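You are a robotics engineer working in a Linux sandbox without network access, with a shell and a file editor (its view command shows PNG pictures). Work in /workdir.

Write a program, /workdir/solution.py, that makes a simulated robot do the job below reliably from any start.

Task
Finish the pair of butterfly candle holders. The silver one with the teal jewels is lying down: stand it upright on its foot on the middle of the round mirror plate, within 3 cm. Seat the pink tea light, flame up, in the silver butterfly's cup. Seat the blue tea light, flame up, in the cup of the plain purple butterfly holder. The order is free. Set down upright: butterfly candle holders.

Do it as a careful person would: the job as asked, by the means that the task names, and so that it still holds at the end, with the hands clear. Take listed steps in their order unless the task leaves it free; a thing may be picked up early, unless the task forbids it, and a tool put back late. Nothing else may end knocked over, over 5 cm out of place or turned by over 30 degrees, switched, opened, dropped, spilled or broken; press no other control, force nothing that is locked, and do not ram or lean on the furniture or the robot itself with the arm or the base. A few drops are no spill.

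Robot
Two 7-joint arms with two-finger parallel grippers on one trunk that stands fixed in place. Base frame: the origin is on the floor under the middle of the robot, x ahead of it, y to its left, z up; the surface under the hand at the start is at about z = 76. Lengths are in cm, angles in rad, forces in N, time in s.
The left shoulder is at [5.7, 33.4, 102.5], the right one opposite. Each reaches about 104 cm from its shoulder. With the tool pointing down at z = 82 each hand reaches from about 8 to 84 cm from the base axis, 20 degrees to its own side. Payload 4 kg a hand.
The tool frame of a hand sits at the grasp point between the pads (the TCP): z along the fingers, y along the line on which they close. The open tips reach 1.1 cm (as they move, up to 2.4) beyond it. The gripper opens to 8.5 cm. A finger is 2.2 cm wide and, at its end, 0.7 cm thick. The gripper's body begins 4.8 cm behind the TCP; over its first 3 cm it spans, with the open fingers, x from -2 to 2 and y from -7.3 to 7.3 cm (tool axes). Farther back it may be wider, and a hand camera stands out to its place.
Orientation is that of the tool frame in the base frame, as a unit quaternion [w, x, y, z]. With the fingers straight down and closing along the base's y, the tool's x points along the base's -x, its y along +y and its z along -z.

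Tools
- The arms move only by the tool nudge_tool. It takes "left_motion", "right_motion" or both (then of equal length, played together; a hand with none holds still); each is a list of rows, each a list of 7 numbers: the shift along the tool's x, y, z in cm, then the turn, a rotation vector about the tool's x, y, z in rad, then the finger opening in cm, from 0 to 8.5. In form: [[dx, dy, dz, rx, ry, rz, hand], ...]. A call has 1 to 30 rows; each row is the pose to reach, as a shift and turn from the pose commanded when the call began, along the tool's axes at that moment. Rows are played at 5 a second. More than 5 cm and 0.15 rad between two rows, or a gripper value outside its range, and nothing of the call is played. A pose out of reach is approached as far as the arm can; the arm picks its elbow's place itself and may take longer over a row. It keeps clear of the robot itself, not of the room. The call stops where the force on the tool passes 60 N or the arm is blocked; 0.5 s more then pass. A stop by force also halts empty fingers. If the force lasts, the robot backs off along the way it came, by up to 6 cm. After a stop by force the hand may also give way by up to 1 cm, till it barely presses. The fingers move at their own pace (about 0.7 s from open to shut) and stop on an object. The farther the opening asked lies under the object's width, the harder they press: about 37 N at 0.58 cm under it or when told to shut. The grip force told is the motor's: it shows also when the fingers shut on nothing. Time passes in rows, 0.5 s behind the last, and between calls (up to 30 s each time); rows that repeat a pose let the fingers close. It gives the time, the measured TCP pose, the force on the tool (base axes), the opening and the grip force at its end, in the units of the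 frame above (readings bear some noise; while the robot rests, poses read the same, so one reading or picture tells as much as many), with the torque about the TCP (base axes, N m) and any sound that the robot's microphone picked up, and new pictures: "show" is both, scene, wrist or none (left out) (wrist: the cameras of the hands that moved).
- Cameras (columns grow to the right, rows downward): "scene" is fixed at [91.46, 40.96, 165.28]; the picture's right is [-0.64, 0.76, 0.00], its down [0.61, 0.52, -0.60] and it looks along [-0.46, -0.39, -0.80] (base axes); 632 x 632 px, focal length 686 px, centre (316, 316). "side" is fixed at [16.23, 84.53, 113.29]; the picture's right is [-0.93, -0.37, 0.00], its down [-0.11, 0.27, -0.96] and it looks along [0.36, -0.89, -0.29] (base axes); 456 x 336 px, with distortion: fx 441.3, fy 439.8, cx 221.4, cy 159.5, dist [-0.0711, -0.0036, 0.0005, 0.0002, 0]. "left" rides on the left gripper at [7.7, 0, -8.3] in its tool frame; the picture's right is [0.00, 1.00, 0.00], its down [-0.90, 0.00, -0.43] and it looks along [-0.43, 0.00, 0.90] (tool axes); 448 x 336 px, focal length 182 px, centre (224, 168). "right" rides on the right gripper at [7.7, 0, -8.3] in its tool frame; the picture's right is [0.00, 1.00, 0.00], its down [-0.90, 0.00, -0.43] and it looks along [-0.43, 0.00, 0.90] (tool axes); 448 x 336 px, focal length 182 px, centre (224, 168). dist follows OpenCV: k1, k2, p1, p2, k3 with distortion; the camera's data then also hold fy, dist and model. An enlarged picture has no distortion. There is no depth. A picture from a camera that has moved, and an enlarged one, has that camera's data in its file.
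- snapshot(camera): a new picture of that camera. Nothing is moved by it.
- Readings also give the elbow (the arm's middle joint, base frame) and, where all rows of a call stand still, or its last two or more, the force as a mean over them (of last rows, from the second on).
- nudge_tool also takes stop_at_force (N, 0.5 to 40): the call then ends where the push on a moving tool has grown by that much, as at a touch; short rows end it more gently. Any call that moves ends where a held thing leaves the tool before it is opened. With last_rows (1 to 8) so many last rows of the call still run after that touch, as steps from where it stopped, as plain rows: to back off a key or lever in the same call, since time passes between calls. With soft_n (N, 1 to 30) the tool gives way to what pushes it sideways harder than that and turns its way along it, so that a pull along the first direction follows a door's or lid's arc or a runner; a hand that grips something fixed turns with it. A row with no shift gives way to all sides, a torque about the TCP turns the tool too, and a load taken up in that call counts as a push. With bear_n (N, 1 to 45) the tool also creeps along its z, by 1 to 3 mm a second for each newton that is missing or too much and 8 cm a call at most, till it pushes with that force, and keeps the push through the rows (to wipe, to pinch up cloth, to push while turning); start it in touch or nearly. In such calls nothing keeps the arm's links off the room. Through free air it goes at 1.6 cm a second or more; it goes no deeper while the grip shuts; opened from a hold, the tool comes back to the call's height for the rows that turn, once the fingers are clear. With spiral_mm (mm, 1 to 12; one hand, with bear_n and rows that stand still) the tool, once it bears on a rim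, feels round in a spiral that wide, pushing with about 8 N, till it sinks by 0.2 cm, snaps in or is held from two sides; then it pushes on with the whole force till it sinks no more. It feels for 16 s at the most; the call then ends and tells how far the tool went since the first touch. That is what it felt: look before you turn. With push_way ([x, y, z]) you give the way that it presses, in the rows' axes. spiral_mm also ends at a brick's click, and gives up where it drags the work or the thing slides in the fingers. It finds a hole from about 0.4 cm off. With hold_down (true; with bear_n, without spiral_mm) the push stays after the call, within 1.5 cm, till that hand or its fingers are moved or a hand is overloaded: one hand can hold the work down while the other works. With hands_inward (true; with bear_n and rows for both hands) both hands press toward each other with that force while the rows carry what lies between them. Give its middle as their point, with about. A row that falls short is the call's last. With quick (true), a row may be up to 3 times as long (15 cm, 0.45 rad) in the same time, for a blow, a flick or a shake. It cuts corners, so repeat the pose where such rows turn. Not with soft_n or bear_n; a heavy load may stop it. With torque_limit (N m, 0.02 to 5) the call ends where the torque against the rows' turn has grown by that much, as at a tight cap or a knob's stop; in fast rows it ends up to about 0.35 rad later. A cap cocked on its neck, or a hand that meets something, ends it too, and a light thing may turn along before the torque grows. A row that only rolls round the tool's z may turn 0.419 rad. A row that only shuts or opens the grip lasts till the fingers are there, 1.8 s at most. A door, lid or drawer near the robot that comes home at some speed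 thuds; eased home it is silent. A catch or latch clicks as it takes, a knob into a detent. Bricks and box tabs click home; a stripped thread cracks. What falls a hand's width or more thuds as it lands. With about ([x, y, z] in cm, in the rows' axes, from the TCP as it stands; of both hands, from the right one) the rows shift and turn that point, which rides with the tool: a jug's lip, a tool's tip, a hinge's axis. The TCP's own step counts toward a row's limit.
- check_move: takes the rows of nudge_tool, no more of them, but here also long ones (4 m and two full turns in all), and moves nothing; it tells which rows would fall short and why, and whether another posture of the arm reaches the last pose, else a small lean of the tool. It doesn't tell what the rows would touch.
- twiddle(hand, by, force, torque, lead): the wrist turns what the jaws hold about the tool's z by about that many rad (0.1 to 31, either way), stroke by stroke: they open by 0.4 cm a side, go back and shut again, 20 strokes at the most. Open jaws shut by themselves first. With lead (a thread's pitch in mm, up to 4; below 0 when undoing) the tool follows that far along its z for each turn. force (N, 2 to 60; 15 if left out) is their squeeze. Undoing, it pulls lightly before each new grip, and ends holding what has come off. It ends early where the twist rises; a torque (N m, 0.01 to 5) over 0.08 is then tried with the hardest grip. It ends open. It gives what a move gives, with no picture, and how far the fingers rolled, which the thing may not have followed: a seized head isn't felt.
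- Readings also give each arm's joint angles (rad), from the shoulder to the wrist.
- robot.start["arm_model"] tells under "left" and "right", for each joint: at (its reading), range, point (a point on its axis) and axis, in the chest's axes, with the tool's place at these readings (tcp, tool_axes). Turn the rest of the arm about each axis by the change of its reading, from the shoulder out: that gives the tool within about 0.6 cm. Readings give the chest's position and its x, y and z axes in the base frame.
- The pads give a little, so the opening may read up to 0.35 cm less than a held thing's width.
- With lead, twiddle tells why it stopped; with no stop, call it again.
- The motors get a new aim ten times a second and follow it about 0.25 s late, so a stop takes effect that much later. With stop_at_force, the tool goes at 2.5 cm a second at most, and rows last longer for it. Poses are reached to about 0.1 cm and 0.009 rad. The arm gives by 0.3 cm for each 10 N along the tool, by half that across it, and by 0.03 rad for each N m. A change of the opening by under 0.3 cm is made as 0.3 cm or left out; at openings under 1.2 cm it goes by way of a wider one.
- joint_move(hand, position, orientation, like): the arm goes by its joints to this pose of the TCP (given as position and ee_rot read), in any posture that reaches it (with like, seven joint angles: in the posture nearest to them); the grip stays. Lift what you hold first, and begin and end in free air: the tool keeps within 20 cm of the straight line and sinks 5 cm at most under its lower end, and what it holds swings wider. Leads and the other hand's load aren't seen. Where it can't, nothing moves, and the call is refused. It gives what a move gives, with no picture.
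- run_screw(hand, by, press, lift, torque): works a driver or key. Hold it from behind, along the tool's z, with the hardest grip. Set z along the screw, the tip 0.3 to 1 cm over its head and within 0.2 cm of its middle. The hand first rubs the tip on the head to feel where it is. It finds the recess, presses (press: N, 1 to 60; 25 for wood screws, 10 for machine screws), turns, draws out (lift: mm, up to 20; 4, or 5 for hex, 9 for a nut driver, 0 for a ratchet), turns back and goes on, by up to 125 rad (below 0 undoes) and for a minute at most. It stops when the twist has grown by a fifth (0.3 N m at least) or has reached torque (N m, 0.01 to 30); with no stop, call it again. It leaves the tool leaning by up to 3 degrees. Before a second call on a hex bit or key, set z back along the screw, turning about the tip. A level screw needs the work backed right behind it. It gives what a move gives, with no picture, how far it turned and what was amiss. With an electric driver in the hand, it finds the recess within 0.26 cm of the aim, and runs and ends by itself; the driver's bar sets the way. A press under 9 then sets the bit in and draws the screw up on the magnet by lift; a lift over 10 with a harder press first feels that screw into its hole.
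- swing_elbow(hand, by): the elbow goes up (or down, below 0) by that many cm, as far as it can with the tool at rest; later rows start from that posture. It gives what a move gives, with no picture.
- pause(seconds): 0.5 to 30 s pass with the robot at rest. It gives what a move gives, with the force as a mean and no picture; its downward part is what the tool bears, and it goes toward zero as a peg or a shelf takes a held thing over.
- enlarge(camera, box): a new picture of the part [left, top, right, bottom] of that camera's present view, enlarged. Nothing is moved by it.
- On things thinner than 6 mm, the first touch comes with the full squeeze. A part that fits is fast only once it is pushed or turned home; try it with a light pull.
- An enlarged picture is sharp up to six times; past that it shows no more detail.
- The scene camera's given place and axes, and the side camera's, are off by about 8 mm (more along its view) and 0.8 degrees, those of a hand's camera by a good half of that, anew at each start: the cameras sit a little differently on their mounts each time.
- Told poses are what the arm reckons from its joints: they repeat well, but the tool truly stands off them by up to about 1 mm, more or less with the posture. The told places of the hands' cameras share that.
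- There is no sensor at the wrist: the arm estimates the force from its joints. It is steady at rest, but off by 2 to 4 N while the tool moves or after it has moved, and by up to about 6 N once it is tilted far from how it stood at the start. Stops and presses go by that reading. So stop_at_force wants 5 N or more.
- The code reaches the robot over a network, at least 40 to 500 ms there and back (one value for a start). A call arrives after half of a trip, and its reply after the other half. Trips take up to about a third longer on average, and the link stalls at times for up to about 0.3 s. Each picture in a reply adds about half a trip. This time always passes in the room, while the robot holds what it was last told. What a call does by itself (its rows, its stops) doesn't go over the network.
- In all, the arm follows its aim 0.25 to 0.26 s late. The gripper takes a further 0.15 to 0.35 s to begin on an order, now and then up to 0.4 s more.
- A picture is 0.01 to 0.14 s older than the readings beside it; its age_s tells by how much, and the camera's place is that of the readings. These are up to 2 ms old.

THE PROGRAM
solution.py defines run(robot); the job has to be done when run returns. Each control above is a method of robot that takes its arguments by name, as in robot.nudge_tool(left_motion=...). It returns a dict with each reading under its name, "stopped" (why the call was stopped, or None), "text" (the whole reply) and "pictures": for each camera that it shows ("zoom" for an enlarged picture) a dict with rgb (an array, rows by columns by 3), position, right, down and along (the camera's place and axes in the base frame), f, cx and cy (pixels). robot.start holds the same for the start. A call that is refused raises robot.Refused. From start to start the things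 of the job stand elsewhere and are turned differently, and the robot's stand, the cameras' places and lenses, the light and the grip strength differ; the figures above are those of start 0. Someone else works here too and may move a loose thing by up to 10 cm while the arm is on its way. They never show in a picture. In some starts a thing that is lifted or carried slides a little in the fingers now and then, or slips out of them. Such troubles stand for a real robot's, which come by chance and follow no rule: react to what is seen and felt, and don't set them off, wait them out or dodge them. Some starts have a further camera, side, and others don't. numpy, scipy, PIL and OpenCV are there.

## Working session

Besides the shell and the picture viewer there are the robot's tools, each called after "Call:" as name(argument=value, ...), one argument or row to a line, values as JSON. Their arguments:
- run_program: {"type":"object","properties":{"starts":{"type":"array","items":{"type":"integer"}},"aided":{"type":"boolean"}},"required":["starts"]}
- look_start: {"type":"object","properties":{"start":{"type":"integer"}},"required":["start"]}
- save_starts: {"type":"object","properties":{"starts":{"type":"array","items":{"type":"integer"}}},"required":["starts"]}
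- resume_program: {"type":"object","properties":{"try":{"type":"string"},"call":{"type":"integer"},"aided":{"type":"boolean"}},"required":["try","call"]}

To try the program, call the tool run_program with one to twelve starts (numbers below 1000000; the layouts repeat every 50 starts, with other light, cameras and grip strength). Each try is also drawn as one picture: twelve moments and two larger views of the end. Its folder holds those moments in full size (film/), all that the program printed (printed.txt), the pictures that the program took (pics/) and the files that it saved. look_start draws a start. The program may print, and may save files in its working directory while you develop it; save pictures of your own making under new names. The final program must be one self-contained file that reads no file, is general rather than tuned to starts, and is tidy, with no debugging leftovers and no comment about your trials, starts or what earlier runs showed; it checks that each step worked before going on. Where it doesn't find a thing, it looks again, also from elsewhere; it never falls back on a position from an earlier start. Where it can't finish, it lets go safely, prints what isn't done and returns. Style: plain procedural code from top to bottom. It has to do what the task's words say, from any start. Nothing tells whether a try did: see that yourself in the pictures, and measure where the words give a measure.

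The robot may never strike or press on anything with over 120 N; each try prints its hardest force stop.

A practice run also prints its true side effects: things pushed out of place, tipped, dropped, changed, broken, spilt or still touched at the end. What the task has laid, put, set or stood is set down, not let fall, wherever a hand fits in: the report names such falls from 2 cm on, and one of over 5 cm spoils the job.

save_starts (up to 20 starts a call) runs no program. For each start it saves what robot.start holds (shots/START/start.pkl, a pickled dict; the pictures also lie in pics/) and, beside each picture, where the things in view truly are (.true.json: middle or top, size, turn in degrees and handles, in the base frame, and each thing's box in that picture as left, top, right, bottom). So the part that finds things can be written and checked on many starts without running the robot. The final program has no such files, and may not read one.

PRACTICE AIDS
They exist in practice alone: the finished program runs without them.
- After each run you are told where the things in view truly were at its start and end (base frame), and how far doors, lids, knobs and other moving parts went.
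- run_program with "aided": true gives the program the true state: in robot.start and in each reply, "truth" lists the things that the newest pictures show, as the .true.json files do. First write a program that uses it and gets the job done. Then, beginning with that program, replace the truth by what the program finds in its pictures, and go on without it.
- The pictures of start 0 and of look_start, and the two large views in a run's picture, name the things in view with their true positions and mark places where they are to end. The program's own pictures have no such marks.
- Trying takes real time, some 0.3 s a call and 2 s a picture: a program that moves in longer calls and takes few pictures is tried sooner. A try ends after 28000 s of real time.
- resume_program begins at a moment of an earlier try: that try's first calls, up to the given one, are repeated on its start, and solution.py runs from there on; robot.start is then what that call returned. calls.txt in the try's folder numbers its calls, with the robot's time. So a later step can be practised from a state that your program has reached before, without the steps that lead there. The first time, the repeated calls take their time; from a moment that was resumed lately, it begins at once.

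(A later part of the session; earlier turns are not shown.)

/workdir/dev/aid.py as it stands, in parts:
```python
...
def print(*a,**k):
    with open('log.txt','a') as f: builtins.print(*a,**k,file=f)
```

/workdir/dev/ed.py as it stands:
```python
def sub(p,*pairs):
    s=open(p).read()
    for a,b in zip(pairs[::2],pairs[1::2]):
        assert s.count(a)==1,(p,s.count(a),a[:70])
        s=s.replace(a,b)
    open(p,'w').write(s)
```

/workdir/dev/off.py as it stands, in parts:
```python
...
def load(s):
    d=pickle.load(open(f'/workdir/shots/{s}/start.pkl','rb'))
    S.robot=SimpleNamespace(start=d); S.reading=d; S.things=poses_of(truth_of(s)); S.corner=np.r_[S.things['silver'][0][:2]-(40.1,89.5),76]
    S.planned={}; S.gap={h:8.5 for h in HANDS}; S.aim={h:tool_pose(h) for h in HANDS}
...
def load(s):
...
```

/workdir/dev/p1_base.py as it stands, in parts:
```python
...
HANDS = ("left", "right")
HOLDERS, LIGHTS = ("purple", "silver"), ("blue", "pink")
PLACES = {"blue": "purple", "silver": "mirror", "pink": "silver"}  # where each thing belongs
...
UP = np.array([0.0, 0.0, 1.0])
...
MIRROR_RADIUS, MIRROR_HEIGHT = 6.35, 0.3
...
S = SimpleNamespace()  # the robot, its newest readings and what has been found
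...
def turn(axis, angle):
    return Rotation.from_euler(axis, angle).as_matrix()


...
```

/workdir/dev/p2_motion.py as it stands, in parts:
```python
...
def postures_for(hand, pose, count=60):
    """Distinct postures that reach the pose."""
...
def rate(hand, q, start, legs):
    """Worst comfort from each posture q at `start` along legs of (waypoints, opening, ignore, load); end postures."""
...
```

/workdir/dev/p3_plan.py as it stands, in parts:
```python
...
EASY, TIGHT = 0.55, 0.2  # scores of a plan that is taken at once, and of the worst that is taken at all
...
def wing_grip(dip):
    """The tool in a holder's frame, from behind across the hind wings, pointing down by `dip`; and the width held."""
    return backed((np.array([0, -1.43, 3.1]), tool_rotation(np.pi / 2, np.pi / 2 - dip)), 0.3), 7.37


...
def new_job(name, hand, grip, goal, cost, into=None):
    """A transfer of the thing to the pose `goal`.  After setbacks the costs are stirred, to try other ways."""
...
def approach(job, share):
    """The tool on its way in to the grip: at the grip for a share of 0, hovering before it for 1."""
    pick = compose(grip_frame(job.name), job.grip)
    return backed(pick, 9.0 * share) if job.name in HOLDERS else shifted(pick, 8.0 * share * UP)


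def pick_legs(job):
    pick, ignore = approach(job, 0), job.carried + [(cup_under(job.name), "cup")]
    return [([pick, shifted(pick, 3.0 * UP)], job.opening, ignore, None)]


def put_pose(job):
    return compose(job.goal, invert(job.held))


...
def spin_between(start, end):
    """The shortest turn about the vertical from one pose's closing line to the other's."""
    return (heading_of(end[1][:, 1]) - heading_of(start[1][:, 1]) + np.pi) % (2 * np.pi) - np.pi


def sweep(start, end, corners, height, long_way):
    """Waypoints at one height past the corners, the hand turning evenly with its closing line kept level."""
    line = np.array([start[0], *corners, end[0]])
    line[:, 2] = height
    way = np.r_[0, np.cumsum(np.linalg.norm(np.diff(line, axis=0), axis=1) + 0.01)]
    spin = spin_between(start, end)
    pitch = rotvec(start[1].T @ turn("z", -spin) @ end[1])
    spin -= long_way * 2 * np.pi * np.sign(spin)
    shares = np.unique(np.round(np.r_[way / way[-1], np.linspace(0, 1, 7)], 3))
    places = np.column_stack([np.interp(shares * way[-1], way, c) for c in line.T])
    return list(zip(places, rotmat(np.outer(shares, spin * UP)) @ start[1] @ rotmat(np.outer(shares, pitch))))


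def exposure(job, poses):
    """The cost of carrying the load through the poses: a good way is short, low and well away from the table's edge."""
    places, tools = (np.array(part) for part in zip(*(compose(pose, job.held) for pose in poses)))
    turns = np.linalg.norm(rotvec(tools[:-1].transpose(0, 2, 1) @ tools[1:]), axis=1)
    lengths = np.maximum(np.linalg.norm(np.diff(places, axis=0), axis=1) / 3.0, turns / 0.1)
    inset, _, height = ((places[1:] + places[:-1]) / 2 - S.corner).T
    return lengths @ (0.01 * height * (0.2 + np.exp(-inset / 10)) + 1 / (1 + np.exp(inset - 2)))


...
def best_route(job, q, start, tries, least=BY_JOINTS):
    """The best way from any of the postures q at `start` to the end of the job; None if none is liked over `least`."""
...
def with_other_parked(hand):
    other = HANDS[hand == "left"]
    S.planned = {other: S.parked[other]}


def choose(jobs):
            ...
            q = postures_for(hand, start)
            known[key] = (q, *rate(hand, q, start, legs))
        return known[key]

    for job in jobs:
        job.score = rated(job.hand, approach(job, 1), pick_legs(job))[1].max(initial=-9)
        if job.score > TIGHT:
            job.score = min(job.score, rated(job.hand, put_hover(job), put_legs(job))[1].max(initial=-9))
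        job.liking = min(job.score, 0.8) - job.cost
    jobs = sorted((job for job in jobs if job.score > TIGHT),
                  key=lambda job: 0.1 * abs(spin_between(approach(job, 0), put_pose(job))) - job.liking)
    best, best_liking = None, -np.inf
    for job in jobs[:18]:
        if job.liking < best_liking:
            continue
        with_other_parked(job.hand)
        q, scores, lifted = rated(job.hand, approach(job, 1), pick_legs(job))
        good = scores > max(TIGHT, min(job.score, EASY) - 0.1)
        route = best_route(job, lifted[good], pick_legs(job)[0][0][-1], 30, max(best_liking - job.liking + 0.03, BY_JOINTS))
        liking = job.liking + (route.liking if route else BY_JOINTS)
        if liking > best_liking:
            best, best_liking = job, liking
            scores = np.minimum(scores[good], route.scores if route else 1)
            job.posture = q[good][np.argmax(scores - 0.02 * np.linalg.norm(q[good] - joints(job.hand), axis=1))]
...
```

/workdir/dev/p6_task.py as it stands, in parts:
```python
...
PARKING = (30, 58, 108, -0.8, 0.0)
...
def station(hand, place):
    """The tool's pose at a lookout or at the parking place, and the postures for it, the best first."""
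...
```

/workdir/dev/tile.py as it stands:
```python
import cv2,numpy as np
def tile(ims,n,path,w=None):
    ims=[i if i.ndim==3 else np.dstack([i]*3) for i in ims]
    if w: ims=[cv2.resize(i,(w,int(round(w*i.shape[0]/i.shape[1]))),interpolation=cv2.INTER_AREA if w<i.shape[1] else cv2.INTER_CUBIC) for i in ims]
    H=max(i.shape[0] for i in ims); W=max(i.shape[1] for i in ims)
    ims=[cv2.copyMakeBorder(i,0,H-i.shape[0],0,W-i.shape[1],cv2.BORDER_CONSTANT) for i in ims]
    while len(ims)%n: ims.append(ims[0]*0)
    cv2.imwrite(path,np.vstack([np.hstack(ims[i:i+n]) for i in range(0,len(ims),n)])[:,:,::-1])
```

```bash
cd /workdir/dev; cat > ed2.py <<'E'
from ed import sub
sub('p3_plan.py',
'''        job.liking = min(job.score, 0.8) - job.cost
    jobs = sorted((job for job in jobs if job.score > TIGHT),
                  key=lambda job: 0.1 * abs(spin_between(approach(job, 0), put_pose(job))) - job.liking)
''','''        job.liking = min(job.score, 0.8) - job.cost - 0.06 * abs(spin_between(approach(job, 0), put_pose(job)))
    jobs = sorted((job for job in jobs if job.score > TIGHT), key=lambda job: -job.liking)
''','''        if job.liking < best_liking:
            continue
''','''        if job.liking < best_liking:
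            break
''','jobs[:18]','jobs[:36]')
E
python3 ed2.py; cat > e23.py <<'E'
exec(open('off.py').read())
import inspect
for s in (9,13):
  for a,b in ((1,1),(2,1),(0.5,1),(1,2),(1,0.5),(2,2),(0.5,0.5),(2,0.5),(0.5,2),(3,3)):
    code=open('p3_plan.py').read(); code=code[code.index('def sweep('):code.index('def exposure(')]
    exec(code.replace('np.outer(shares, spin',f'np.outer(shares**{a}, spin').replace('np.outer(shares, pitch',f'np.outer(shares**{b}, pitch'))
    load(s); S.held=None; S.rng=np.random.default_rng(0); S.failures=dict.fromkeys(PLACES,0); S.refused=[np.zeros(3)]; S.seen_seated=set(LIGHTS)
    S.parked = {hand: station(hand, PARKING)[1][0] for hand in HANDS}; out=[]
    for yaw in (-150,-120,-90,0):
        j=new_job('silver','right',wing_grip(np.radians(26)),(S.things["mirror"][0] + MIRROR_HEIGHT * UP, turn("z", np.radians(yaw))),0); j.score=0.8
        with_other_parked(j.hand); q=postures_for(j.hand,approach(j,1)); sc,l=rate(j.hand,q,approach(j,1),pick_legs(j))
        r=best_route(j,l[sc>0.45],pick_legs(j)[0][0][-1],30)
        out.append(r and (float(round(r.liking,2)),float(r.scores.max().round(2))))
    print(s,a,b,out,flush=True)
  print(l[sc>0.3],sc[sc>0.3])
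E
python3 e23.py
```

```text
9 1 1 [None, None, None, None]
9 2 1 [None, None, None, None]
9 0.5 1 [None, None, None, None]
9 1 2 [(-0.45, 0.81), (-0.51, 0.65), None, (-2.03, 0.14)]
9 1 0.5 [None, None, None, None]
9 2 2 [(-0.44, 0.81), (-0.5, 0.81), (-0.57, 0.81), (-2.02, 0.14)]
9 0.5 0.5 [None, None, None, None]
9 2 0.5 [None, None, None, None]
9 0.5 2 [None, None, None, (-2.08, 0.14)]
9 3 3 [(-0.5, 0.81), (-0.56, 0.81), (-0.64, 0.81), (-2.07, 0.14)]
[[ 0.02  1.53 -1.4   0.63 -2.25 -0.78  0.71]
 [ 0.14  1.32 -0.49  0.64 -0.32  0.7  -1.97]
 [ 0.15  1.32 -0.46  0.64  2.79 -0.7   1.18]
 [ 0.18  1.3  -0.32  0.64 -0.54  0.72 -1.88]
 [ 0.21  1.29 -0.21  0.65  2.47 -0.75  1.3 ]
 [ 0.26  1.28 -0.03  0.65 -0.88  0.79 -1.78]
 [ 0.28  1.28  0.03  0.65  2.2  -0.81  1.38]
 [ 0.02  1.5  -1.31  0.63  0.78  0.76 -2.39]
 [ 0.03  1.46 -1.15  0.63 -2.57 -0.72  0.82]
 [ 0.04  1.44 -1.05  0.63  0.44  0.71 -2.28]
 [ 0.07  1.39 -0.84  0.63  0.15  0.69 -2.16]
 [ 0.31  1.28  0.14  0.65  2.08 -0.84  1.41]
 [ 0.36  1.28  0.34  0.66 -1.26  0.9  -1.69]
 [ 0.36  1.29  0.35  0.66  1.87 -0.91  1.45]
 [ 0.44  1.32  0.65  0.67 -1.56  1.02 -1.67]
 [ 0.44  1.32  0.64  0.67 -1.55  1.01 -1.67]
 [ 0.47  1.33  0.77  0.67  1.48 -1.06  1.47]
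 [ 0.42  1.3   0.56  0.67  1.67 -0.98  1.47]
 [ 0.48  1.77  2.47  0.67 -0.03 -1.44  0.99]
 [ 0.53  1.4   1.08  0.68 -1.93  1.17 -1.71]
 [ 0.54  1.43  1.19  0.68  1.11 -1.21  1.41]
 [ 0.52  1.39  1.04  0.68  1.24 -1.16  1.44]
 [ 0.56  1.46  1.29  0.68 -2.12  1.25 -1.75]
 [ 0.57  1.52  1.52  0.68  0.82 -1.32  1.33]
 [ 0.57  1.48  1.39  0.68  0.93 -1.28  1.37]
 [ 0.57  1.54  1.57  0.68  0.77 -1.33  1.32]] [1. 1. 1. 1. 1. 1. 1. 1. 1. 1. 1. 1. 1. 1. 1. 1. 1. 1. 1. 1. 1. 1. 1. 1. 1. 1.]
13 1 1 [None, None, None, None]
13 2 1 [None, None, None, None]
13 0.5 1 [None, None, None, None]
13 1 2 [(-0.39, 0.72), (-0.51, 0.78), None, (-0.57, 0.77)]
13 1 0.5 [None, None, None, None]
13 2 2 [(-0.39, 0.72), (-0.44, 0.81), (-0.5, 0.81), (-0.69, 0.55)]
13 0.5 0.5 [None, None, None, None]
13 2 0.5 [None, None, None, None]
13 0.5 2 [(-0.82, 0.72), None, None, (-0.63, 0.77)]
13 3 3 [(-0.43, 0.72), (-0.48, 0.81), (-0.54, 0.81), (-0.65, 0.77)]
[[ 0.02  1.53 -1.4   0.63 -2.25 -0.78  0.72]
 [ 0.14  1.32 -0.49  0.64 -0.33  0.7  -1.97]
 [ 0.15  1.32 -0.46  0.64  2.79 -0.7   1.18]
 [ 0.18  1.3  -0.32  0.64 -0.54  0.73 -1.88]
 [ 0.21  1.29 -0.21  0.64  2.47 -0.75  1.3 ]
 [ 0.26  1.28 -0.03  0.65 -0.88  0.79 -1.78]
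 [ 0.27  1.28  0.03  0.65  2.2  -0.81  1.38]
 [ 0.02  1.5  -1.31  0.62  0.78  0.76 -2.39]
 [ 0.03  1.46 -1.15  0.63 -2.57 -0.72  0.82]
 [ 0.04  1.44 -1.05  0.63  0.44  0.71 -2.28]
 [ 0.07  1.39 -0.84  0.63  0.15  0.69 -2.16]
 [ 0.1   1.75 -2.31  0.63 -1.31 -1.09  0.61]
 [ 0.31  1.28  0.14  0.65  2.08 -0.84  1.41]
 [ 0.36  1.28  0.34  0.66 -1.27  0.91 -1.69]
 [ 0.36  1.29  0.35  0.66  1.87 -0.91  1.45]
 [ 0.44  1.32  0.65  0.67 -1.56  1.02 -1.67]
 [ 0.44  1.32  0.64  0.67 -1.55  1.01 -1.67]
 [ 0.47  1.33  0.77  0.67  1.48 -1.06  1.47]
 [ 0.42  1.31  0.56  0.66  1.67 -0.98  1.47]
 [ 0.47  1.77  2.47  0.67 -0.03 -1.43  0.99]
 [ 0.53  1.4   1.08  0.68 -1.93  1.17 -1.71]
 [ 0.54  1.43  1.19  0.68  1.11 -1.21  1.41]
 [ 0.52  1.39  1.04  0.68  1.24 -1.16  1.44]
 [ 0.56  1.46  1.29  0.68 -2.12  1.25 -1.75]
 [ 0.57  1.52  1.52  0.68  0.82 -1.32  1.33]
 [ 0.56  1.48  1.39  0.68  0.93 -1.28  1.37]
 [ 0.57  1.54  1.58  0.68  0.77 -1.33  1.32]] [1.   1.   1.   1.   1.   1.   1.   1.   1.   1.   1.   0.95 1.   1.   1.   1.   1.   1.   1.   1.   1.   1.   1.   1.   1.   1.   1.  ]
```

```bash
cd /workdir; ls; ls dev; wc -l dev/p*.py; cat dev/build.sh
```

```text
__pycache__
dev
pics
runs
shots
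solution.py
start0
a.png
aid.py
b.png
build.sh
c1.py
e1.py
e10.py
e11.py
e12.py
e13.py
e14.py
e15.py
e16.py
e17.py
e18.py
e19.py
e2.py
e20.py
e21.py
e22.py
e23.py
e3.py
e4.py
e5.py
e6.py
e7.py
e8.py
e9.py
ed.py
ed2.py
exp.py
f1.py
f2.py
f3.pkl
f3.py
h1.py
harness.py
jew.pkl
k1.py
k2.py
k3.py
k4.py
kin.py
lg.py
lib.py
list.py
lv.sh
m1.py
m2.pkl
m2.py
m3.py
o1.txt
o2.txt
off.py
old_p3.txt
old_p6.txt
p1_base.py
p2_motion.py
p3_plan.py
p4_vision.py
p5_find.py
p6_task.py
pics.py
pr.py
r1.py
safe_v1.py
safe_v2.py
safe_v3.py
sheet.py
show.py
t1.py
tidy.py
tile.py
v1.py
v2.py
v3.py
v4.py
v5.py
v6.py
v7.py
v8.py
v9.py
wing.pkl
x_back.py
x_block.py
x_cur.py
x_drop.py
x_miss.py
x_probe.py
x_route.py
x_shift.py
x_side.py
  156 dev/p1_base.py
  271 dev/p2_motion.py
  337 dev/p3_plan.py
  285 dev/p4_vision.py
  180 dev/p5_find.py
  354 dev/p6_task.py
    6 dev/pics.py
    6 dev/pr.py
 1595 total
#!/bin/bash
cd /workdir/dev
if [ "$1" = final ]; then cat p[1-6]_*.py | grep -v '# DEBUG' > ../solution.py; else cat p[1-6]_*.py harness.py $1 > ../solution.py; fi
python3 -m py_compile ../solution.py && wc -l ../solution.py
```

```bash
cd /workdir/dev; cat p3_plan.py
```

```text
# ---------------------------------------------------------------- planning a transfer

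EASY, TIGHT = 0.55, 0.2  # scores of a plan that is taken at once, and of the worst that is taken at all
BY_JOINTS = -2.5         # the liking of a carry by the joints, which is the last choice
LIGHT_LEAN = 0.21        # the hand leans this far off the wings while it seats a light
TOPPLED = 0.7            # a light tilted by more than this does not come back upright
LOOK_HEIGHT = 5.5        # a light this far over its seat leaves the cup in view
LIGHT_PINCH = 0.42       # a light is gripped this far under its width; a full grip could crush its shell
FIRM = 13.0              # held with less than this force, a light tips in the fingers at a touch


def wing_grip(dip):
    """The tool in a holder's frame, from behind across the hind wings, pointing down by `dip`; and the width held."""
    return backed((np.array([0, -1.43, 3.1]), tool_rotation(np.pi / 2, np.pi / 2 - dip)), 0.3), 7.37


def cup_grip(heading, lean):
    """The tool in a holder's frame, the finger tips round the cup; and the width held."""
    return backed((np.array([0, CUP_Y, 1.4]), tool_rotation(heading, lean)), 1.8), 4.25


def light_grip(heading, lean):
    """The tool in a light's frame, the finger tips round the upper part of its body; and the width held."""
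    return backed((np.array([0, 0, 0.7 + 0.35 * lean ** 2]), tool_rotation(heading, lean)), 2.2), 3.72


def wheel_grip(quarter, lean, depth):
    """The same for a light on its side, the tips `depth` below its axis: across it for even quarters, else on its faces."""
    R = turn("y", -np.pi / 2) @ tool_rotation(quarter * np.pi / 2, lean)
    return backed((np.array([depth, 0, LIGHT_HEIGHT / 2]), R), 2.25), LIGHT_HEIGHT if quarter % 2 else 3.72


def new_job(name, hand, grip, goal, cost, into=None):
    """A transfer of the thing to the pose `goal`.  After setbacks the costs are stirred, to try other ways."""
    riders = [light for light in LIGHTS if name in HOLDERS and seated(light, name)]
    spare = 1.3 if cup_under(name) else 2.3
    return SimpleNamespace(name=name, hand=hand, grip=grip[0], held=invert(grip[0]), width=grip[1], goal=goal, into=into,
                           opening=min(grip[1] + spare, OPEN), release=min(grip[1] + 1.3, OPEN),
                           shut=grip[1] - LIGHT_PINCH if name in LIGHTS else 0.0, carried=[name] + riders,
                           cost=cost + S.rng.uniform(0, 0.1 * S.failures[name]))


def seated(light, holder):
    if light not in S.things or holder not in S.things:
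        return False
    pose = compose(invert(S.things[holder]), S.things[light])
    return np.hypot(pose[0][0], pose[0][1] - CUP_Y) < 0.7 and pose[0][2] < CUP_FLOOR + 0.5 and tilt_of(pose) < 0.15


def cup_near(place, distance):
    """The standing holder whose cup is within the distance of the place, seen from above; None if there is none."""
    return next((holder for holder in HOLDERS if holder in S.things and tilt_of(S.things[holder]) < 0.2
                 and np.linalg.norm((place - cup_of(S.things[holder]))[:2]) < distance), None)


def cup_under(name):
    """The holder on or in whose cup a light is."""
    return cup_near(middle_of(name, S.things[name]), CUP_RADIUS) if name in LIGHTS and name in S.things else None


def grip_frame(name):
    """The pose by which a thing is gripped: a nearly upright light counts as upright, and as clear of a cup's rim."""
    pose = S.things[name]
    if name in HOLDERS or tilt_of(pose) > TOPPLED:
        return pose
    origin, rest = middle_of(name, pose) - middle_of(name, (np.zeros(3), np.eye(3))), nearest_rest(name, pose)[0]
    if cup_under(name):
        origin[2] = max(origin[2], S.things[cup_under(name)][0][2] + CUP_RIM - 0.3)
    elif origin[2] < rest[2] + 0.3:
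        origin[2] = rest[2]
    return origin, np.eye(3)


def approach(job, share):
    """The tool on its way in to the grip: at the grip for a share of 0, hovering before it for 1."""
    pick = compose(grip_frame(job.name), job.grip)
    return backed(pick, 9.0 * share) if job.name in HOLDERS else shifted(pick, 8.0 * share * UP)


def pick_legs(job):
    pick, ignore = approach(job, 0), job.carried + [(cup_under(job.name), "cup")]
    return [([pick, shifted(pick, 3.0 * UP)], job.opening, ignore, None)]


def put_pose(job):
    return compose(job.goal, invert(job.held))


def put_hover(job):
    return shifted(put_pose(job), (LOOK_HEIGHT if job.into else 3.0) * UP)


def way_out(job, put):
    """Waypoints that take the open hand clear of what it has set down."""
    if job.name in HOLDERS:
        return [backed(put, 5.0), shifted(backed(put, 6.0), 7.0 * UP)]
    return [shifted(put, 11.0 * UP)]


def put_legs(job):
    return [([put_pose(job)] + way_out(job, put_pose(job)), job.release, job.carried + [job.into], None)]


def load_of(job):
    return apply(job.held, cloud_of(job.name)[::2])


def spin_between(start, end):
    """The shortest turn about the vertical from one pose's closing line to the other's."""
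    return (heading_of(end[1][:, 1]) - heading_of(start[1][:, 1]) + np.pi) % (2 * np.pi) - np.pi


def sweep(start, end, corners, height, long_way):
    """Waypoints at one height past the corners, the hand turning evenly with its closing line kept level."""
    line = np.array([start[0], *corners, end[0]])
    line[:, 2] = height
    way = np.r_[0, np.cumsum(np.linalg.norm(np.diff(line, axis=0), axis=1) + 0.01)]
    spin = spin_between(start, end)
    pitch = rotvec(start[1].T @ turn("z", -spin) @ end[1])
    spin -= long_way * 2 * np.pi * np.sign(spin)
    shares = np.unique(np.round(np.r_[way / way[-1], np.linspace(0, 1, 7)], 3))
    places = np.column_stack([np.interp(shares * way[-1], way, c) for c in line.T])
    return list(zip(places, rotmat(np.outer(shares, spin * UP)) @ start[1] @ rotmat(np.outer(shares, pitch))))


def exposure(job, poses):
    """The cost of carrying the load through the poses: a good way is short, low and well away from the table's edge."""
    places, tools = (np.array(part) for part in zip(*(compose(pose, job.held) for pose in poses)))
    turns = np.linalg.norm(rotvec(tools[:-1].transpose(0, 2, 1) @ tools[1:]), axis=1)
    lengths = np.maximum(np.linalg.norm(np.diff(places, axis=0), axis=1) / 3.0, turns / 0.1)
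    inset, _, height = ((places[1:] + places[:-1]) / 2 - S.corner).T
    return lengths @ (0.01 * height * (0.2 + np.exp(-inset / 10)) + 1 / (1 + np.exp(inset - 2)))


def arrivals(job, start):
    """The last waypoints before the hover over the goal: to a cup from its open side, or else over the wings."""
    hover = put_hover(job)
    if not job.into:
        return [[hover]]
    front, above = S.things[job.into][1][:, 1], shifted(hover, 7.0 * UP)
    from_front = [[shifted(hover, 7.5 * turn("z", angle) @ front)] for angle in (0, 0.7, -0.7, 1.1, -1.1)]
    return from_front + [[shifted(above, 14 * unit((start[0] - hover[0]) * (1, 1, 0) + 1e-6)), above]]


def carry_routes(job, start):
    """Ways from `start` to the hover over the goal, as (cost, legs), the cheapest first."""
    load, hover = load_of(job), put_hover(job)
    level = put_pose(job)[0][2] - job.goal[0][2] + TABLE_Z
    rises = (5.3, 8.5, 16.0) if job.name in HOLDERS else (2.0, 5.5, 13.0)
    routes = []
    for last, rise, bend, long_way in itertools.product(arrivals(job, start), rises, (0, 7, -7, 14, -14), (0, 1)):
        ahead = last[0][0] - start[0]
        corners = [start[0] + ahead / 2 + bend * unit(np.cross(ahead, UP) + 1e-6)] if bend else []
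        way = sweep(start, last[0], corners, level + rise, long_way) + last
        legs = [(way, job.width, job.carried, load), ([hover], job.width, job.carried + [job.into], load)]
        routes.append((exposure(job, [start, *way, hover]) + 0.004 * abs(bend) + 0.1 * long_way, legs))
    return sorted(routes, key=lambda route: route[0])


def hand_clearance(start, legs):
    """A quick test, without the arm: the least gap between the hand with its load and the loose things."""
    waypoints, gap, ignore, load = legs[0]
    balls = np.vstack([HAND_BALLS, finger_balls(gap), np.column_stack([load, np.full(len(load), 0.2)])])
    centres = np.array([apply(pose, balls[:, :3]) for pose in steps_along(start, waypoints, 3.0, 0.15)])
    return (cKDTree(thing_points(ignore)).query(centres, distance_upper_bound=9)[0] - balls[:, 3]).min()


def best_route(job, q, start, tries, least=BY_JOINTS):
    """The best way from any of the postures q at `start` to the end of the job; None if none is liked over `least`."""
    best, enough = None, min(EASY, job.score - 0.1)
    for cost, legs in carry_routes(job, start):
        if tries == 0 or -cost <= least:
            break
        if hand_clearance(start, legs) < 0.6:
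            continue
        tries -= 1
        scores = rate(job.hand, q, start, legs + put_legs(job))[0]
        liking = np.log(np.clip(scores.max() / enough, 1e-3, 1)) - cost
        if scores.max() > TIGHT / 2 and liking > least:
            best, least = SimpleNamespace(liking=liking, scores=scores, legs=legs), liking
    return best


def with_other_parked(hand):
    other = HANDS[hand == "left"]
    S.planned = {other: S.parked[other]}


def choose(jobs):
    """The best of the jobs, with the posture to begin it in; None if none can be done."""
    known = {}

    def rated(hand, start, legs):
        key = (hand, np.round(start[0], 2).tobytes(), np.round(start[1], 2).tobytes())
        if key not in known:
            with_other_parked(hand)
            q = postures_for(hand, start)
            known[key] = (q, *rate(hand, q, start, legs))
        return known[key]

    for job in jobs:
        job.score = rated(job.hand, approach(job, 1), pick_legs(job))[1].max(initial=-9)
        if job.score > TIGHT:
            job.score = min(job.score, rated(job.hand, put_hover(job), put_legs(job))[1].max(initial=-9))
        job.liking = min(job.score, 0.8) - job.cost - 0.06 * abs(spin_between(approach(job, 0), put_pose(job)))
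    jobs = sorted((job for job in jobs if job.score > TIGHT), key=lambda job: -job.liking)
    best, best_liking = None, -np.inf
    for job in jobs[:36]:
        if job.liking < best_liking:
            break
        with_other_parked(job.hand)
        q, scores, lifted = rated(job.hand, approach(job, 1), pick_legs(job))
        good = scores > max(TIGHT, min(job.score, EASY) - 0.1)
        route = best_route(job, lifted[good], pick_legs(job)[0][0][-1], 30, max(best_liking - job.liking + 0.03, BY_JOINTS))
        liking = job.liking + (route.liking if route else BY_JOINTS)
        if liking > best_liking:
            best, best_liking = job, liking
            scores = np.minimum(scores[good], route.scores if route else 1)
            job.posture = q[good][np.argmax(scores - 0.02 * np.linalg.norm(q[good] - joints(job.hand), axis=1))]
            job.chain, job.route = route.scores.max() if route else -9, route  # DEBUG
    S.planned = {}
    return best


def seat_pose(holder, heading=0.0):
    """Where a light sits in the holder, turned so that a grip from `heading` comes from the cup's open side."""
    return compose(holder, (np.array([0, CUP_Y, CUP_FLOOR]), turn("z", np.pi / 2 - heading)))


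def later_cost(jobs, with_pick):
    """What it costs that even the easiest of these follow-up jobs is awkward to end, and if asked, to begin."""
    best = 0.0
    for job in jobs:
        with_other_parked(job.hand)
        ends = [(put_hover(job), put_legs(job))] + [(approach(job, 1), pick_legs(job))] * with_pick
        best = max(best, min(rate(job.hand, postures_for(job.hand, start, 30), start, legs)[0].max(initial=-9)
                             for start, legs in ends))
    return 1.5 * max(0.8 - best, 0)


def seating_cost(holder):
    """The cost of seating the pink light with the silver holder standing at this pose."""
    present, S.things["silver"] = S.things["silver"], holder
    jobs = [new_job("pink", hand, light_grip(0, -LIGHT_LEAN), seat_pose(holder), 0, "silver") for hand in HANDS]
    cost = later_cost(jobs, False)
    if "pink" in S.things:
        start = S.things["pink"][0] + 5 * UP, put_pose(jobs[0])[1]
        cost += next((way for way, legs in carry_routes(jobs[0], start) if way > 1 or hand_clearance(start, legs) > 1.3), 1)
    S.things["silver"] = present
    return cost


def raising_cost(light, pose):
    """The cost of turning the light upright once it lies on its side at this pose."""
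    present, S.things[light] = S.things[light], pose
    upright = resting(light, UP, heading_of(pose[1][:, 2]), middle_of(light, pose))
    cost = later_cost([new_job(light, hand, light_grip(heading, lean), upright, 0)
                       for hand in HANDS for heading, lean in ((0, 0.8), (np.pi, -0.8))], True)
    S.things[light] = present
    return cost


def plan_standing():
    """A job that takes the silver holder to the middle of the mirror, facing so that its cup can be served."""
    grips = [(wing_grip(np.radians(26)), 0.0), (wing_grip(np.radians(32)), 0.3)]
    if S.things["silver"][1][2, 1] > 0.5:
        up = S.things["silver"][1][2]
        grips = [(cup_grip(heading_of(-up), lean), 0.0) for lean in (0.75, 0.9)]
    jobs = []
    for yaw in np.radians(np.arange(0, 360, 15)):
        goal = (S.things["mirror"][0] + MIRROR_HEIGHT * UP, turn("z", yaw))
        later = seating_cost(goal)
        jobs += [new_job("silver", hand, grip, goal, cost + later) for hand in HANDS for grip, cost in grips]
    return choose(jobs)


def plan_seating(light, holder):
    """A job that takes the standing light straight to the holder's cup."""
    if tilt_of(S.things[light]) > TOPPLED or cup_under(light):
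        return None
    styles = ((0, -LIGHT_LEAN, 0.0), (0, -0.16, 0.3), (np.pi, LIGHT_LEAN, 0.45), (np.pi, 0.16, 0.6))
    seats = [(heading, seat_pose(S.things[holder], heading)) for heading in np.radians(np.arange(0, 360, 30))]
    return choose([new_job(light, hand, light_grip(heading + side, lean), goal, cost, holder)
                   for hand in HANDS for heading, goal in seats for side, lean, cost in styles])


def free_spots(name, count):
    """Places on the free strip of the table that both arms reach, those farthest from other things first."""
    spots = np.array([(S.corner[0] + x, y, TABLE_Z) for x in (9, 13, 17, 21) for y in range(-18, 19, 3)], float)
    room = cKDTree(thing_points([name])).query(spots)[0]
    if "mirror" in S.things:
        room = np.minimum(room, np.linalg.norm(spots - S.things["mirror"][0], axis=1) - MIRROR_RADIUS)
    room -= 3 * (name in HOLDERS)
    liking = np.minimum(room, 10) - 0.15 * np.abs(spots[:, 1]) - 0.15 * np.maximum(spots[:, 0] - 55, 0)
    return spots[[i for i in np.argsort(-liking) if room[i] > 3][:count]]


def plan_laying(light, grips, on_side):
    """A job that takes the light by one of the (grip, cost) to a free spot, upright or on its side."""
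    heading = heading_of(S.things[light][1][:, 1]) - np.pi / 2
    jobs = []
    for rank, spot in enumerate(free_spots(light, 4)):
        for spin in (0.0, 1.0, -1.0, 2.0, -2.0):
            goal = resting(light, LIGHT_RESTS[1] if on_side else UP, heading + spin, spot)
            later = 0.03 * rank + 0.05 * abs(spin) + (raising_cost(light, goal) if on_side else 0)
            jobs += [new_job(light, hand, grip, goal, cost + later) for hand in HANDS for grip, cost in grips]
    return choose(jobs)


def plan_moving(light):
    """A job that sets the light down where both arms can take it, turning it up by as much as one grip allows."""
    pose, holder = grip_frame(light), cup_under(light)
    tilt, slope = tilt_of(pose), S.things[light][1][:, 2]
    if tilt > TOPPLED:
        S.things[light] = pose = pose[0], turn("z", heading_of(slope)) @ turn("y", tilt)
    if holder and tilt > TOPPLED:
        grips = [(wheel_grip(quarter, lean, -0.6 if quarter % 2 else 0.25), 0.3 * abs(lean))
                 for quarter in range(4) for lean in (-0.2, -0.4, -0.6, -0.8)]
    elif holder:
        grips = [(light_grip(heading, lean), 0.3 * abs(lean) + abs(slope @ turn("z", heading)[:, 1]))
                 for heading in np.radians(np.arange(0, 360, 15)) for lean in (-0.25, -0.4)]
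    elif tilt > 1.9:
        grips = [(wheel_grip(quarter, (1 - quarter) * lean, 0.8), 0.0) for quarter in (0, 2) for lean in (0.2, 0.4, 0.6)]
    elif tilt > TOPPLED:  # turn it upright, or else lay it where that can be done
        job = plan_laying(light, [(light_grip(heading, side * lean), abs(lean - 0.8))
                                  for heading, side in ((0, 1), (np.pi, -1)) for lean in (0.65, 0.8, 0.95)], False)
        if job:
            return job
        grips = [(wheel_grip(quarter, lean, 0.8), 0.3 * abs(lean)) for quarter in (0, 2) for lean in (0, -0.35, 0.35, -0.7)]
    else:
        grips = [(light_grip(heading, lean), 0.3 * abs(lean))
                 for heading in np.radians(np.arange(0, 360, 45)) for lean in (0, -0.4, -0.7)]
    if holder:  # the camera has to look into the cup from its open side
        grips = [(grip, cost) for grip, cost in grips if (pose[1] @ grip[0][1])[:, 0] @ S.things[holder][1][:, 1] > 0.3]
    return plan_laying(light, grips, tilt > TOPPLED)
```

```bash
cd /workdir/dev; cat p6_task.py
```

```text
# ---------------------------------------------------------------- the steps

# Places (x, y to the hand's own side, z, turn of the camera toward that side, lean) from which the hands look round.
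LOOKOUTS = ((52, 27, 122, 0.0, -0.1), (48, 17, 112, 0.5, 0.0), (56, 40, 110, -0.7, 0.1), (52, 26, 108, -0.2, 0.1))
PARKING = (30, 58, 108, -0.8, 0.0)
# Where to try a light over its cup, one after the other, in cm along the tool's x and y.
RIM_SEARCH = ((0, 0), (-0.12, 0), (0.12, 0), (0, 0.14), (0, -0.14), (-0.25, 0), (0.25, 0),
              (-0.16, 0.18), (-0.16, -0.18), (0.16, 0.18), (0.16, -0.18))


def station(hand, place):
    """The tool's pose at a lookout or at the parking place, and the postures for it, the best first."""
    x, y, z, spin, lean = place
    side = 1 if hand == "left" else -1
    pose = np.array([x, side * y, z], float), tool_rotation(np.pi + side * spin, lean)
    q = postures_for(hand, pose, 100)
    return pose, q[np.argsort(0.15 * np.linalg.norm(q - joints(hand), axis=1) - comfort(hand, q, OPEN))]


def go_to(hand, place):
    """Take the empty hand to a lookout or to its parking place; it rises first if it finds no way."""
    for _ in range(3):
        pose, postures = station(hand, place)
        if np.linalg.norm(pose[0] - S.aim[hand][0]) < 1:
            return
        if any(travel(hand, q, pose) for q in postures[:3]):
            return
        glide(hand, [shifted(S.aim[hand], 7 * UP)], stop_at_force=15)
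    raise Setback(f"the {hand} arm finds no clear way")


def prepare(robot):
    S.robot, S.reading, S.rng = robot, robot.start, np.random.default_rng(0)
    S.things, S.cameras, S.planned, S.held, S.setbacks = {}, {}, {}, None, 0
    S.doubted, S.seen_seated, S.lookouts, S.failures = set(), set(), list(LOOKOUTS), dict.fromkeys(PLACES, 0)
    S.corner, S.table_found = np.array([38.0, -80.0, TABLE_Z]), False
    S.refused = [np.zeros(3)]  # places to which a move by the joints was declined
    S.gap = {hand: OPEN for hand in HANDS}
    S.aim = {hand: tool_pose(hand) for hand in HANDS}
    S.parked = {hand: station(hand, PARKING)[1][0] for hand in HANDS}
    for hand in HANDS:
        calibrate(hand, robot.start)


def survey():
    """Find all five things, from further lookouts while one is not plainly seen; forget those that are seen nowhere."""
    wanted = dict.fromkeys(["mirror", *HOLDERS, *LIGHTS], 0.0)
    in_cups = [light for light in LIGHTS if light not in undone()]
    for lookout in S.lookouts:
        for hand in sorted(HANDS, key=lambda hand: S.aim[hand][0][2]):
            go_to(hand, lookout)
        S.reading = S.robot.pause(seconds=0.5)
        views = [snapshot(hand) for hand in HANDS]
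        S.table_found = S.table_found or find_table(views[1])
        for name in list(wanted):
            pose, share = find(name, views)
            if share > max(SURE, wanted[name]):
                S.things[name], wanted[name] = pose, share
            hidden = name in in_cups and PLACES[name] not in wanted and seated(name, PLACES[name])
            if share > PLAIN or hidden:
                del wanted[name]
        if S.table_found and not wanted:
            break
    for name, share in wanted.items():
        if share == 0 and not (name in in_cups and wanted.get(PLACES[name])):
            S.things.pop(name, None)
    S.doubted = set()
    S.seen_seated = {light for light in S.seen_seated if seated(light, PLACES[light])}


def steady_view(hand, place, radius):
    """A close look once the arm has come to rest; later moves start from where the tool then truly stands."""
    S.reading = S.robot.pause(seconds=0.5)
    view = close_up(hand, place, radius)
    S.aim[hand] = view.tool
    return view


def confirm(view, name, reach):
    """Correct the pose of a thing that should lie within `reach` of where it was last seen."""
    pose, share = track(view, name, reach)
    if share < (GLIMPSED if reach < 1 else SURE):
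        S.doubted.add(name)
        raise Setback(f"the {LABELS[name]} is not where it was")
    S.things[name] = pose
    if name in LIGHTS and seated(name, PLACES[name]):
        S.seen_seated.add(name)


def gripping(hand):
    return S.reading[hand + "_finger_gap"] > 1.0 and S.reading[hand + "_grip_force"] > 4


def check_hold(job):
    if not gripping(job.hand):
        S.reading = S.robot.pause(seconds=1.0)  # the grip force dips while a thing slides, so read it once more
    leeway = 0.9 if job.name in HOLDERS else 0.4
    if not gripping(job.hand) or abs(S.reading[job.hand + "_finger_gap"] - job.width) > leeway:
        raise Setback(f"the {LABELS[job.name]} is not held right")


def measure_hold(job, view):
    """See how the thing lies between the fingers now."""
    check_hold(job)
    pose, axes = compose(view.tool, job.held), view.tool[1]
    shape, scale = shape_of(job.name), pixels_per_cm(view, view.tool[0])
    shifts = shifts_within(1.2, 0.08)[:, [0, 2, 1]] @ axes.T
    if job.name in HOLDERS:  # askew between the fingers, the wings let them close further
        skew, give = np.arccos(min(view.gap / job.width, 1)), 0.05
        swings = itertools.product(np.arange(-3, 4) * 0.08, (-0.08, 0, 0.08), (-skew, 0, skew))
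    else:
        swings, give = itertools.product(np.arange(-5, 6) * 0.08, [0], [0]), 0.02
    about = np.column_stack([axes[:, 1], np.cross(axes[:, 1], pose[1][:, 2]), pose[1][:, 2]])
    turned = [twisted(pose, np.r_[0, 0, 0, about @ swing], view.tool[0]) for swing in swings]
    freedom = freedom_of([0.2, 0.05, 0.2], [give, 0.06, give], axes)
    fits = [fit(view, job.name, shape, rough, freedom, 0.25 * scale, view.tool[0])
            for rough in [pose] + likely_poses(view, job.name, shape, turned, shifts, 1 + 0.05 * scale, 3)]
    pose, share = max(fits, key=lambda found: found[1])
    if share > SURE:
        job.held = compose(invert(view.tool), pose)
    S.things[job.name] = compose(view.tool, job.held)


def pick_up(job):
    """Close in on the thing in stages, looking again at each, then grip it and lift it a little."""
    hand, name = job.hand, job.name
    set_fingers(hand, job.opening)
    if not travel(hand, job.posture, approach(job, 1)):
        raise Setback(f"the {hand} arm finds no clear way")
    planned, under = grip_frame(name), cup_under(name)
    for share, onward in ((1, 0.45), (0.45, 0), (0, 0)):
        view = steady_view(hand, middle_of(name, S.things[name]), 7.5 if name in HOLDERS else 5.0 if under else 3.5)
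        if under:
            confirm(view, under, 1.0)
        confirm(view, name, 1.5)
        turned = np.linalg.norm(rotvec(planned[1].T @ grip_frame(name)[1]))
        if turned > 0.3 or cup_under(name) != under or seated(name, under):
            raise Setback(f"the {LABELS[name]} lies otherwise than it seemed")
        if share == 0 and np.linalg.norm(approach(job, 0)[0] - S.aim[hand][0]) > 0.6:
            raise Setback(f"the {LABELS[name]} has shifted")
        glide(hand, [approach(job, share), approach(job, onward)], step=0.6, stop_at_force=8)
    set_fingers(hand, job.shut)
    check_hold(job)
    if name in LIGHTS and S.reading[hand + "_grip_force"] < FIRM:
        set_fingers(hand, job.shut - 0.31)
    S.held = name
    glide(hand, [shifted(S.aim[hand], (3 if name in HOLDERS else 2) * UP)], step=1.0)
    check_hold(job)


def carry(job):
    """Take the held thing to the hover over its goal: low along straight lines, or else by the joints."""
    hand = job.hand
    route = best_route(job, joints(hand)[None], S.aim[hand], 90)
    if route is None:
        glide(hand, [shifted(S.aim[hand], 5 * UP)])
        above = shifted(put_hover(job), 6 * UP)
        q = best_posture(hand, above, put_legs(job))
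        if q is None or not travel(hand, q, above, job.carried, load_of(job)):
            raise Setback(f"no clear way to carry the {LABELS[job.name]}")
    for waypoints in [leg[0] for leg in route.legs] if route else [[put_hover(job)]]:
        check_hold(job)
        glide(hand, waypoints)
    check_hold(job)


def let_go(job):
    """Open the fingers, draw the hand clear and see how the thing has come to rest."""
    S.things[job.name] = compose(tool_pose(job.hand), job.held)
    set_fingers(job.hand, job.release)
    S.held = None
    S.things[job.name] = nearest_rest(job.name, S.things[job.name])
    glide(job.hand, way_out(job, S.aim[job.hand]), step=1.5)
    view = steady_view(job.hand, middle_of(job.name, S.things[job.name]), 8.0 if job.name in HOLDERS else 4.6)
    if job.into:
        confirm(view, job.into, 0.6)
    confirm(view, job.name, 1.5)


def set_down(job):
    """Lower the held thing till it touches, and let go."""
    hand = job.hand
    place = middle_of(job.name, compose(S.aim[hand], job.held))
    measure_hold(job, steady_view(hand, place, 9.0 if job.name in HOLDERS else 3.2))
    glide(hand, [put_hover(job), shifted(put_pose(job), 1.0 * UP)], step=0.6, stop_at_force=8)
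    move(hand, [shifted(put_pose(job), -1.0 * UP)], step=0.2, stop_at_force=5)
    check_hold(job)
    let_go(job)


def aim_at_cup(job, view, reach):
    """Fit the cup and the held light in one picture; the goal puts the light's bottom in the cup as the hand holds it.

    Over that goal, the light is past the rim below `inside_height`, and the fingers meet the rim at `release_height`.
    """
    confirm(view, job.into, reach)
    measure_hold(job, view)
    job.goal = cup_of(S.things[job.into]), job.attitude @ job.held[1]
    tips = apply(put_pose(job), [(1.1, 0, 2.2), (-1.1, 0, 2.2)])[:, 2].min() - job.goal[0][2]
    job.release_height = max(CUP_RIM - CUP_FLOOR - tips, 0.4)
    past_rim = CUP_RIM - CUP_FLOOR - 0.2 - LIGHT_RADIUS * tilt_of(job.goal)
    if job.release_height > past_rim - 0.05 or tilt_of(job.goal) > 0.16:
        raise Setback(f"the {LABELS[job.name]} has slid in the fingers")
    job.inside_height = max(min(past_rim, 1.1), job.release_height + 0.09)


def ease_off_rim(job):
    """A light whose edge has met the rim tips in the fingers; move it toward its low side to bring that edge inside."""
    measure_hold(job, steady_view(job.hand, cup_of(S.things[job.into]) + 1.8 * UP, 4.4))
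    bottom, R = S.things[job.name]
    slope, off = R[:, 2] * (1, 1, 0), (cup_of(S.things[job.into]) - bottom) * (1, 1, 0)
    if np.linalg.norm(slope) > 0.22 or np.linalg.norm(off) > 0.7:
        raise Setback(f"the {LABELS[job.name]} has tipped on the rim")
    if np.linalg.norm(slope) > 0.06:
        move(job.hand, [shifted(S.aim[job.hand], off + 0.15 * unit(slope))], step=0.15, stop_at_force=8)


def seat(job):
    """Lower the held light into the cup, feeling for the rim, and let go once it is inside."""
    hand = job.hand
    job.attitude = put_pose(job)[1]
    aim_at_cup(job, steady_view(hand, cup_of(S.things[job.into]) + 3.2 * UP, 6.0), 1.5)
    glide(hand, [put_hover(job)])
    for miss in RIM_SEARCH:
        glide(hand, [shifted(put_pose(job), 2.2 * UP)], step=0.6)
        aim_at_cup(job, steady_view(hand, cup_of(S.things[job.into]) + 1.8 * UP, 4.4), 0.4)
        put = shifted(put_pose(job), job.attitude[:, :2] @ miss * (1, 1, 0))
        glide(hand, [shifted(put, 2.2 * UP), shifted(put, 1.8 * UP)], step=0.2)
        for _ in range(2):
            stopped = move(hand, [shifted(put, job.release_height * UP)], step=0.15, stop_at_force=5)
            height = tool_pose(hand)[0][2] - put[0][2]
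            if not stopped or not job.release_height + 0.1 < height < 1.25:
                break
        check_hold(job)
        if height < job.inside_height:
            ease_off_rim(job)
            return let_go(job)
    raise Setback(f"the {LABELS[job.name]} does not go into the cup")


def set_aside(job):
    """Stand the held thing on a free part of the table, so that the step can be begun afresh."""
    hand = job.hand
    if job.name in LIGHTS:
        glide(hand, [shifted(S.aim[hand], 4 * UP)], stop_at_force=15)
    pose, job.into, job.score = compose(S.aim[hand], job.held), None, 0.5
    upright = rotmat(np.cross(pose[1][:, 2], UP) / np.sinc(tilt_of(pose) / np.pi)) @ pose[1]
    choices = []
    for spot, spin in itertools.product(free_spots(job.name, 5), (0, 0.8, -0.8)):
        job.goal = spot, turn("z", spin) @ upright
        route = best_route(job, joints(hand)[None], S.aim[hand], 12)
        choices.append((route is not None, (route.liking if route else 0) - 0.02 * len(choices), job.goal))
    straight, _, job.goal = max(choices, key=lambda choice: choice[:2], default=(False, 0, None))
    if job.goal is None or job.name in HOLDERS and not straight:
        raise Setback("no free place on the table is within reach")
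    carry(job)
    set_down(job)


def recover(job):
    """After a setback: put down what is still held, and take the open hand clear."""
    hand = job.hand
    S.reading = S.robot.pause(seconds=1.0)
    if S.held and gripping(hand):
        try:
            return set_aside(job)
        except Setback as setback:
            print("Could not set it aside:", setback)
    if S.held:
        S.things[job.name] = nearest_rest(job.name, compose(tool_pose(hand), job.held))
        if gripping(hand):
            drop = compose(S.aim[hand], job.held)[0][2] - S.things[job.name][0][2]
            move(hand, [shifted(S.aim[hand], -(drop + 1) * UP)], step=0.5, stop_at_force=6)
        S.held = None
    set_fingers(hand, max(job.release, S.gap[hand]))
    if S.aim[hand][0][2] < TABLE_Z + 18:
        move(hand, way_out(job, S.aim[hand]), step=1.5, stop_at_force=15)


def standing_on_mirror():
    return ("silver" in S.things and "mirror" in S.things and tilt_of(S.things["silver"]) < 0.1
            and np.linalg.norm((S.things["silver"][0] - S.things["mirror"][0])[:2]) < 1.6)


def undone():
    """The things that are not yet where they belong."""
    return [name for name, place in PLACES.items()
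            if not (name in S.seen_seated and seated(name, place) if name in LIGHTS else standing_on_mirror())]


def loose_lights(name, distance):
    """The lights in no cup that are within the distance of the thing."""
    return [light for light in LIGHTS if light in S.things and not cup_under(light)
            and np.linalg.norm(middle_of(light, S.things[light]) - S.things[name][0]) < distance]


def plan_silver():
    """A job that stands the silver holder on the mirror, or that first takes a light out of its way."""
    on_mirror = loose_lights("mirror", MIRROR_RADIUS + 1)
    job = None if on_mirror else plan_standing()
    for light in on_mirror or loose_lights("mirror", 14) + loose_lights("silver", 14):
        job = job or plan_moving(light)
    return job


def next_job():
    for name in sorted(undone(), key=lambda name: S.failures[name] // 4):
        target = PLACES[name]
        if name not in S.things or target not in S.things or tilt_of(S.things[target]) > 0.1:
            continue
        job = plan_silver() if name == "silver" else plan_seating(name, target) or plan_moving(name)
        if job:
            return job
    return None


def transfer(job):
    go_to(HANDS[job.hand == "left"], PARKING)
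    try:
        pick_up(job)
        carry(job)
        if job.into:
            seat(job)
        else:
            set_down(job)
    except (Setback, S.robot.Refused):
        S.failures[job.name] += 1
        recover(job)
        raise


def run(robot):
    prepare(robot)
    for rounds_left in range(26, -1, -1):
        try:
            survey()
            if not undone() or rounds_left == 0:
                break
            job = next_job() if S.table_found else None
            if job is None:
                S.doubted, S.lookouts = {*undone(), *map(PLACES.get, undone())}, S.lookouts[1:] + S.lookouts[:1]
                raise Setback("nothing can be done with what is in view")
            transfer(job)
        except (Setback, robot.Refused) as setback:
            print("Setback:", setback)
            S.setbacks += 1
            if S.setbacks > 15:
                break
    for name in undone():
        print(f"Not done: the {LABELS[name]} is not in its place.")
    if not undone():
        print("Done: the silver holder stands on the mirror and both tea lights are seated.")
```

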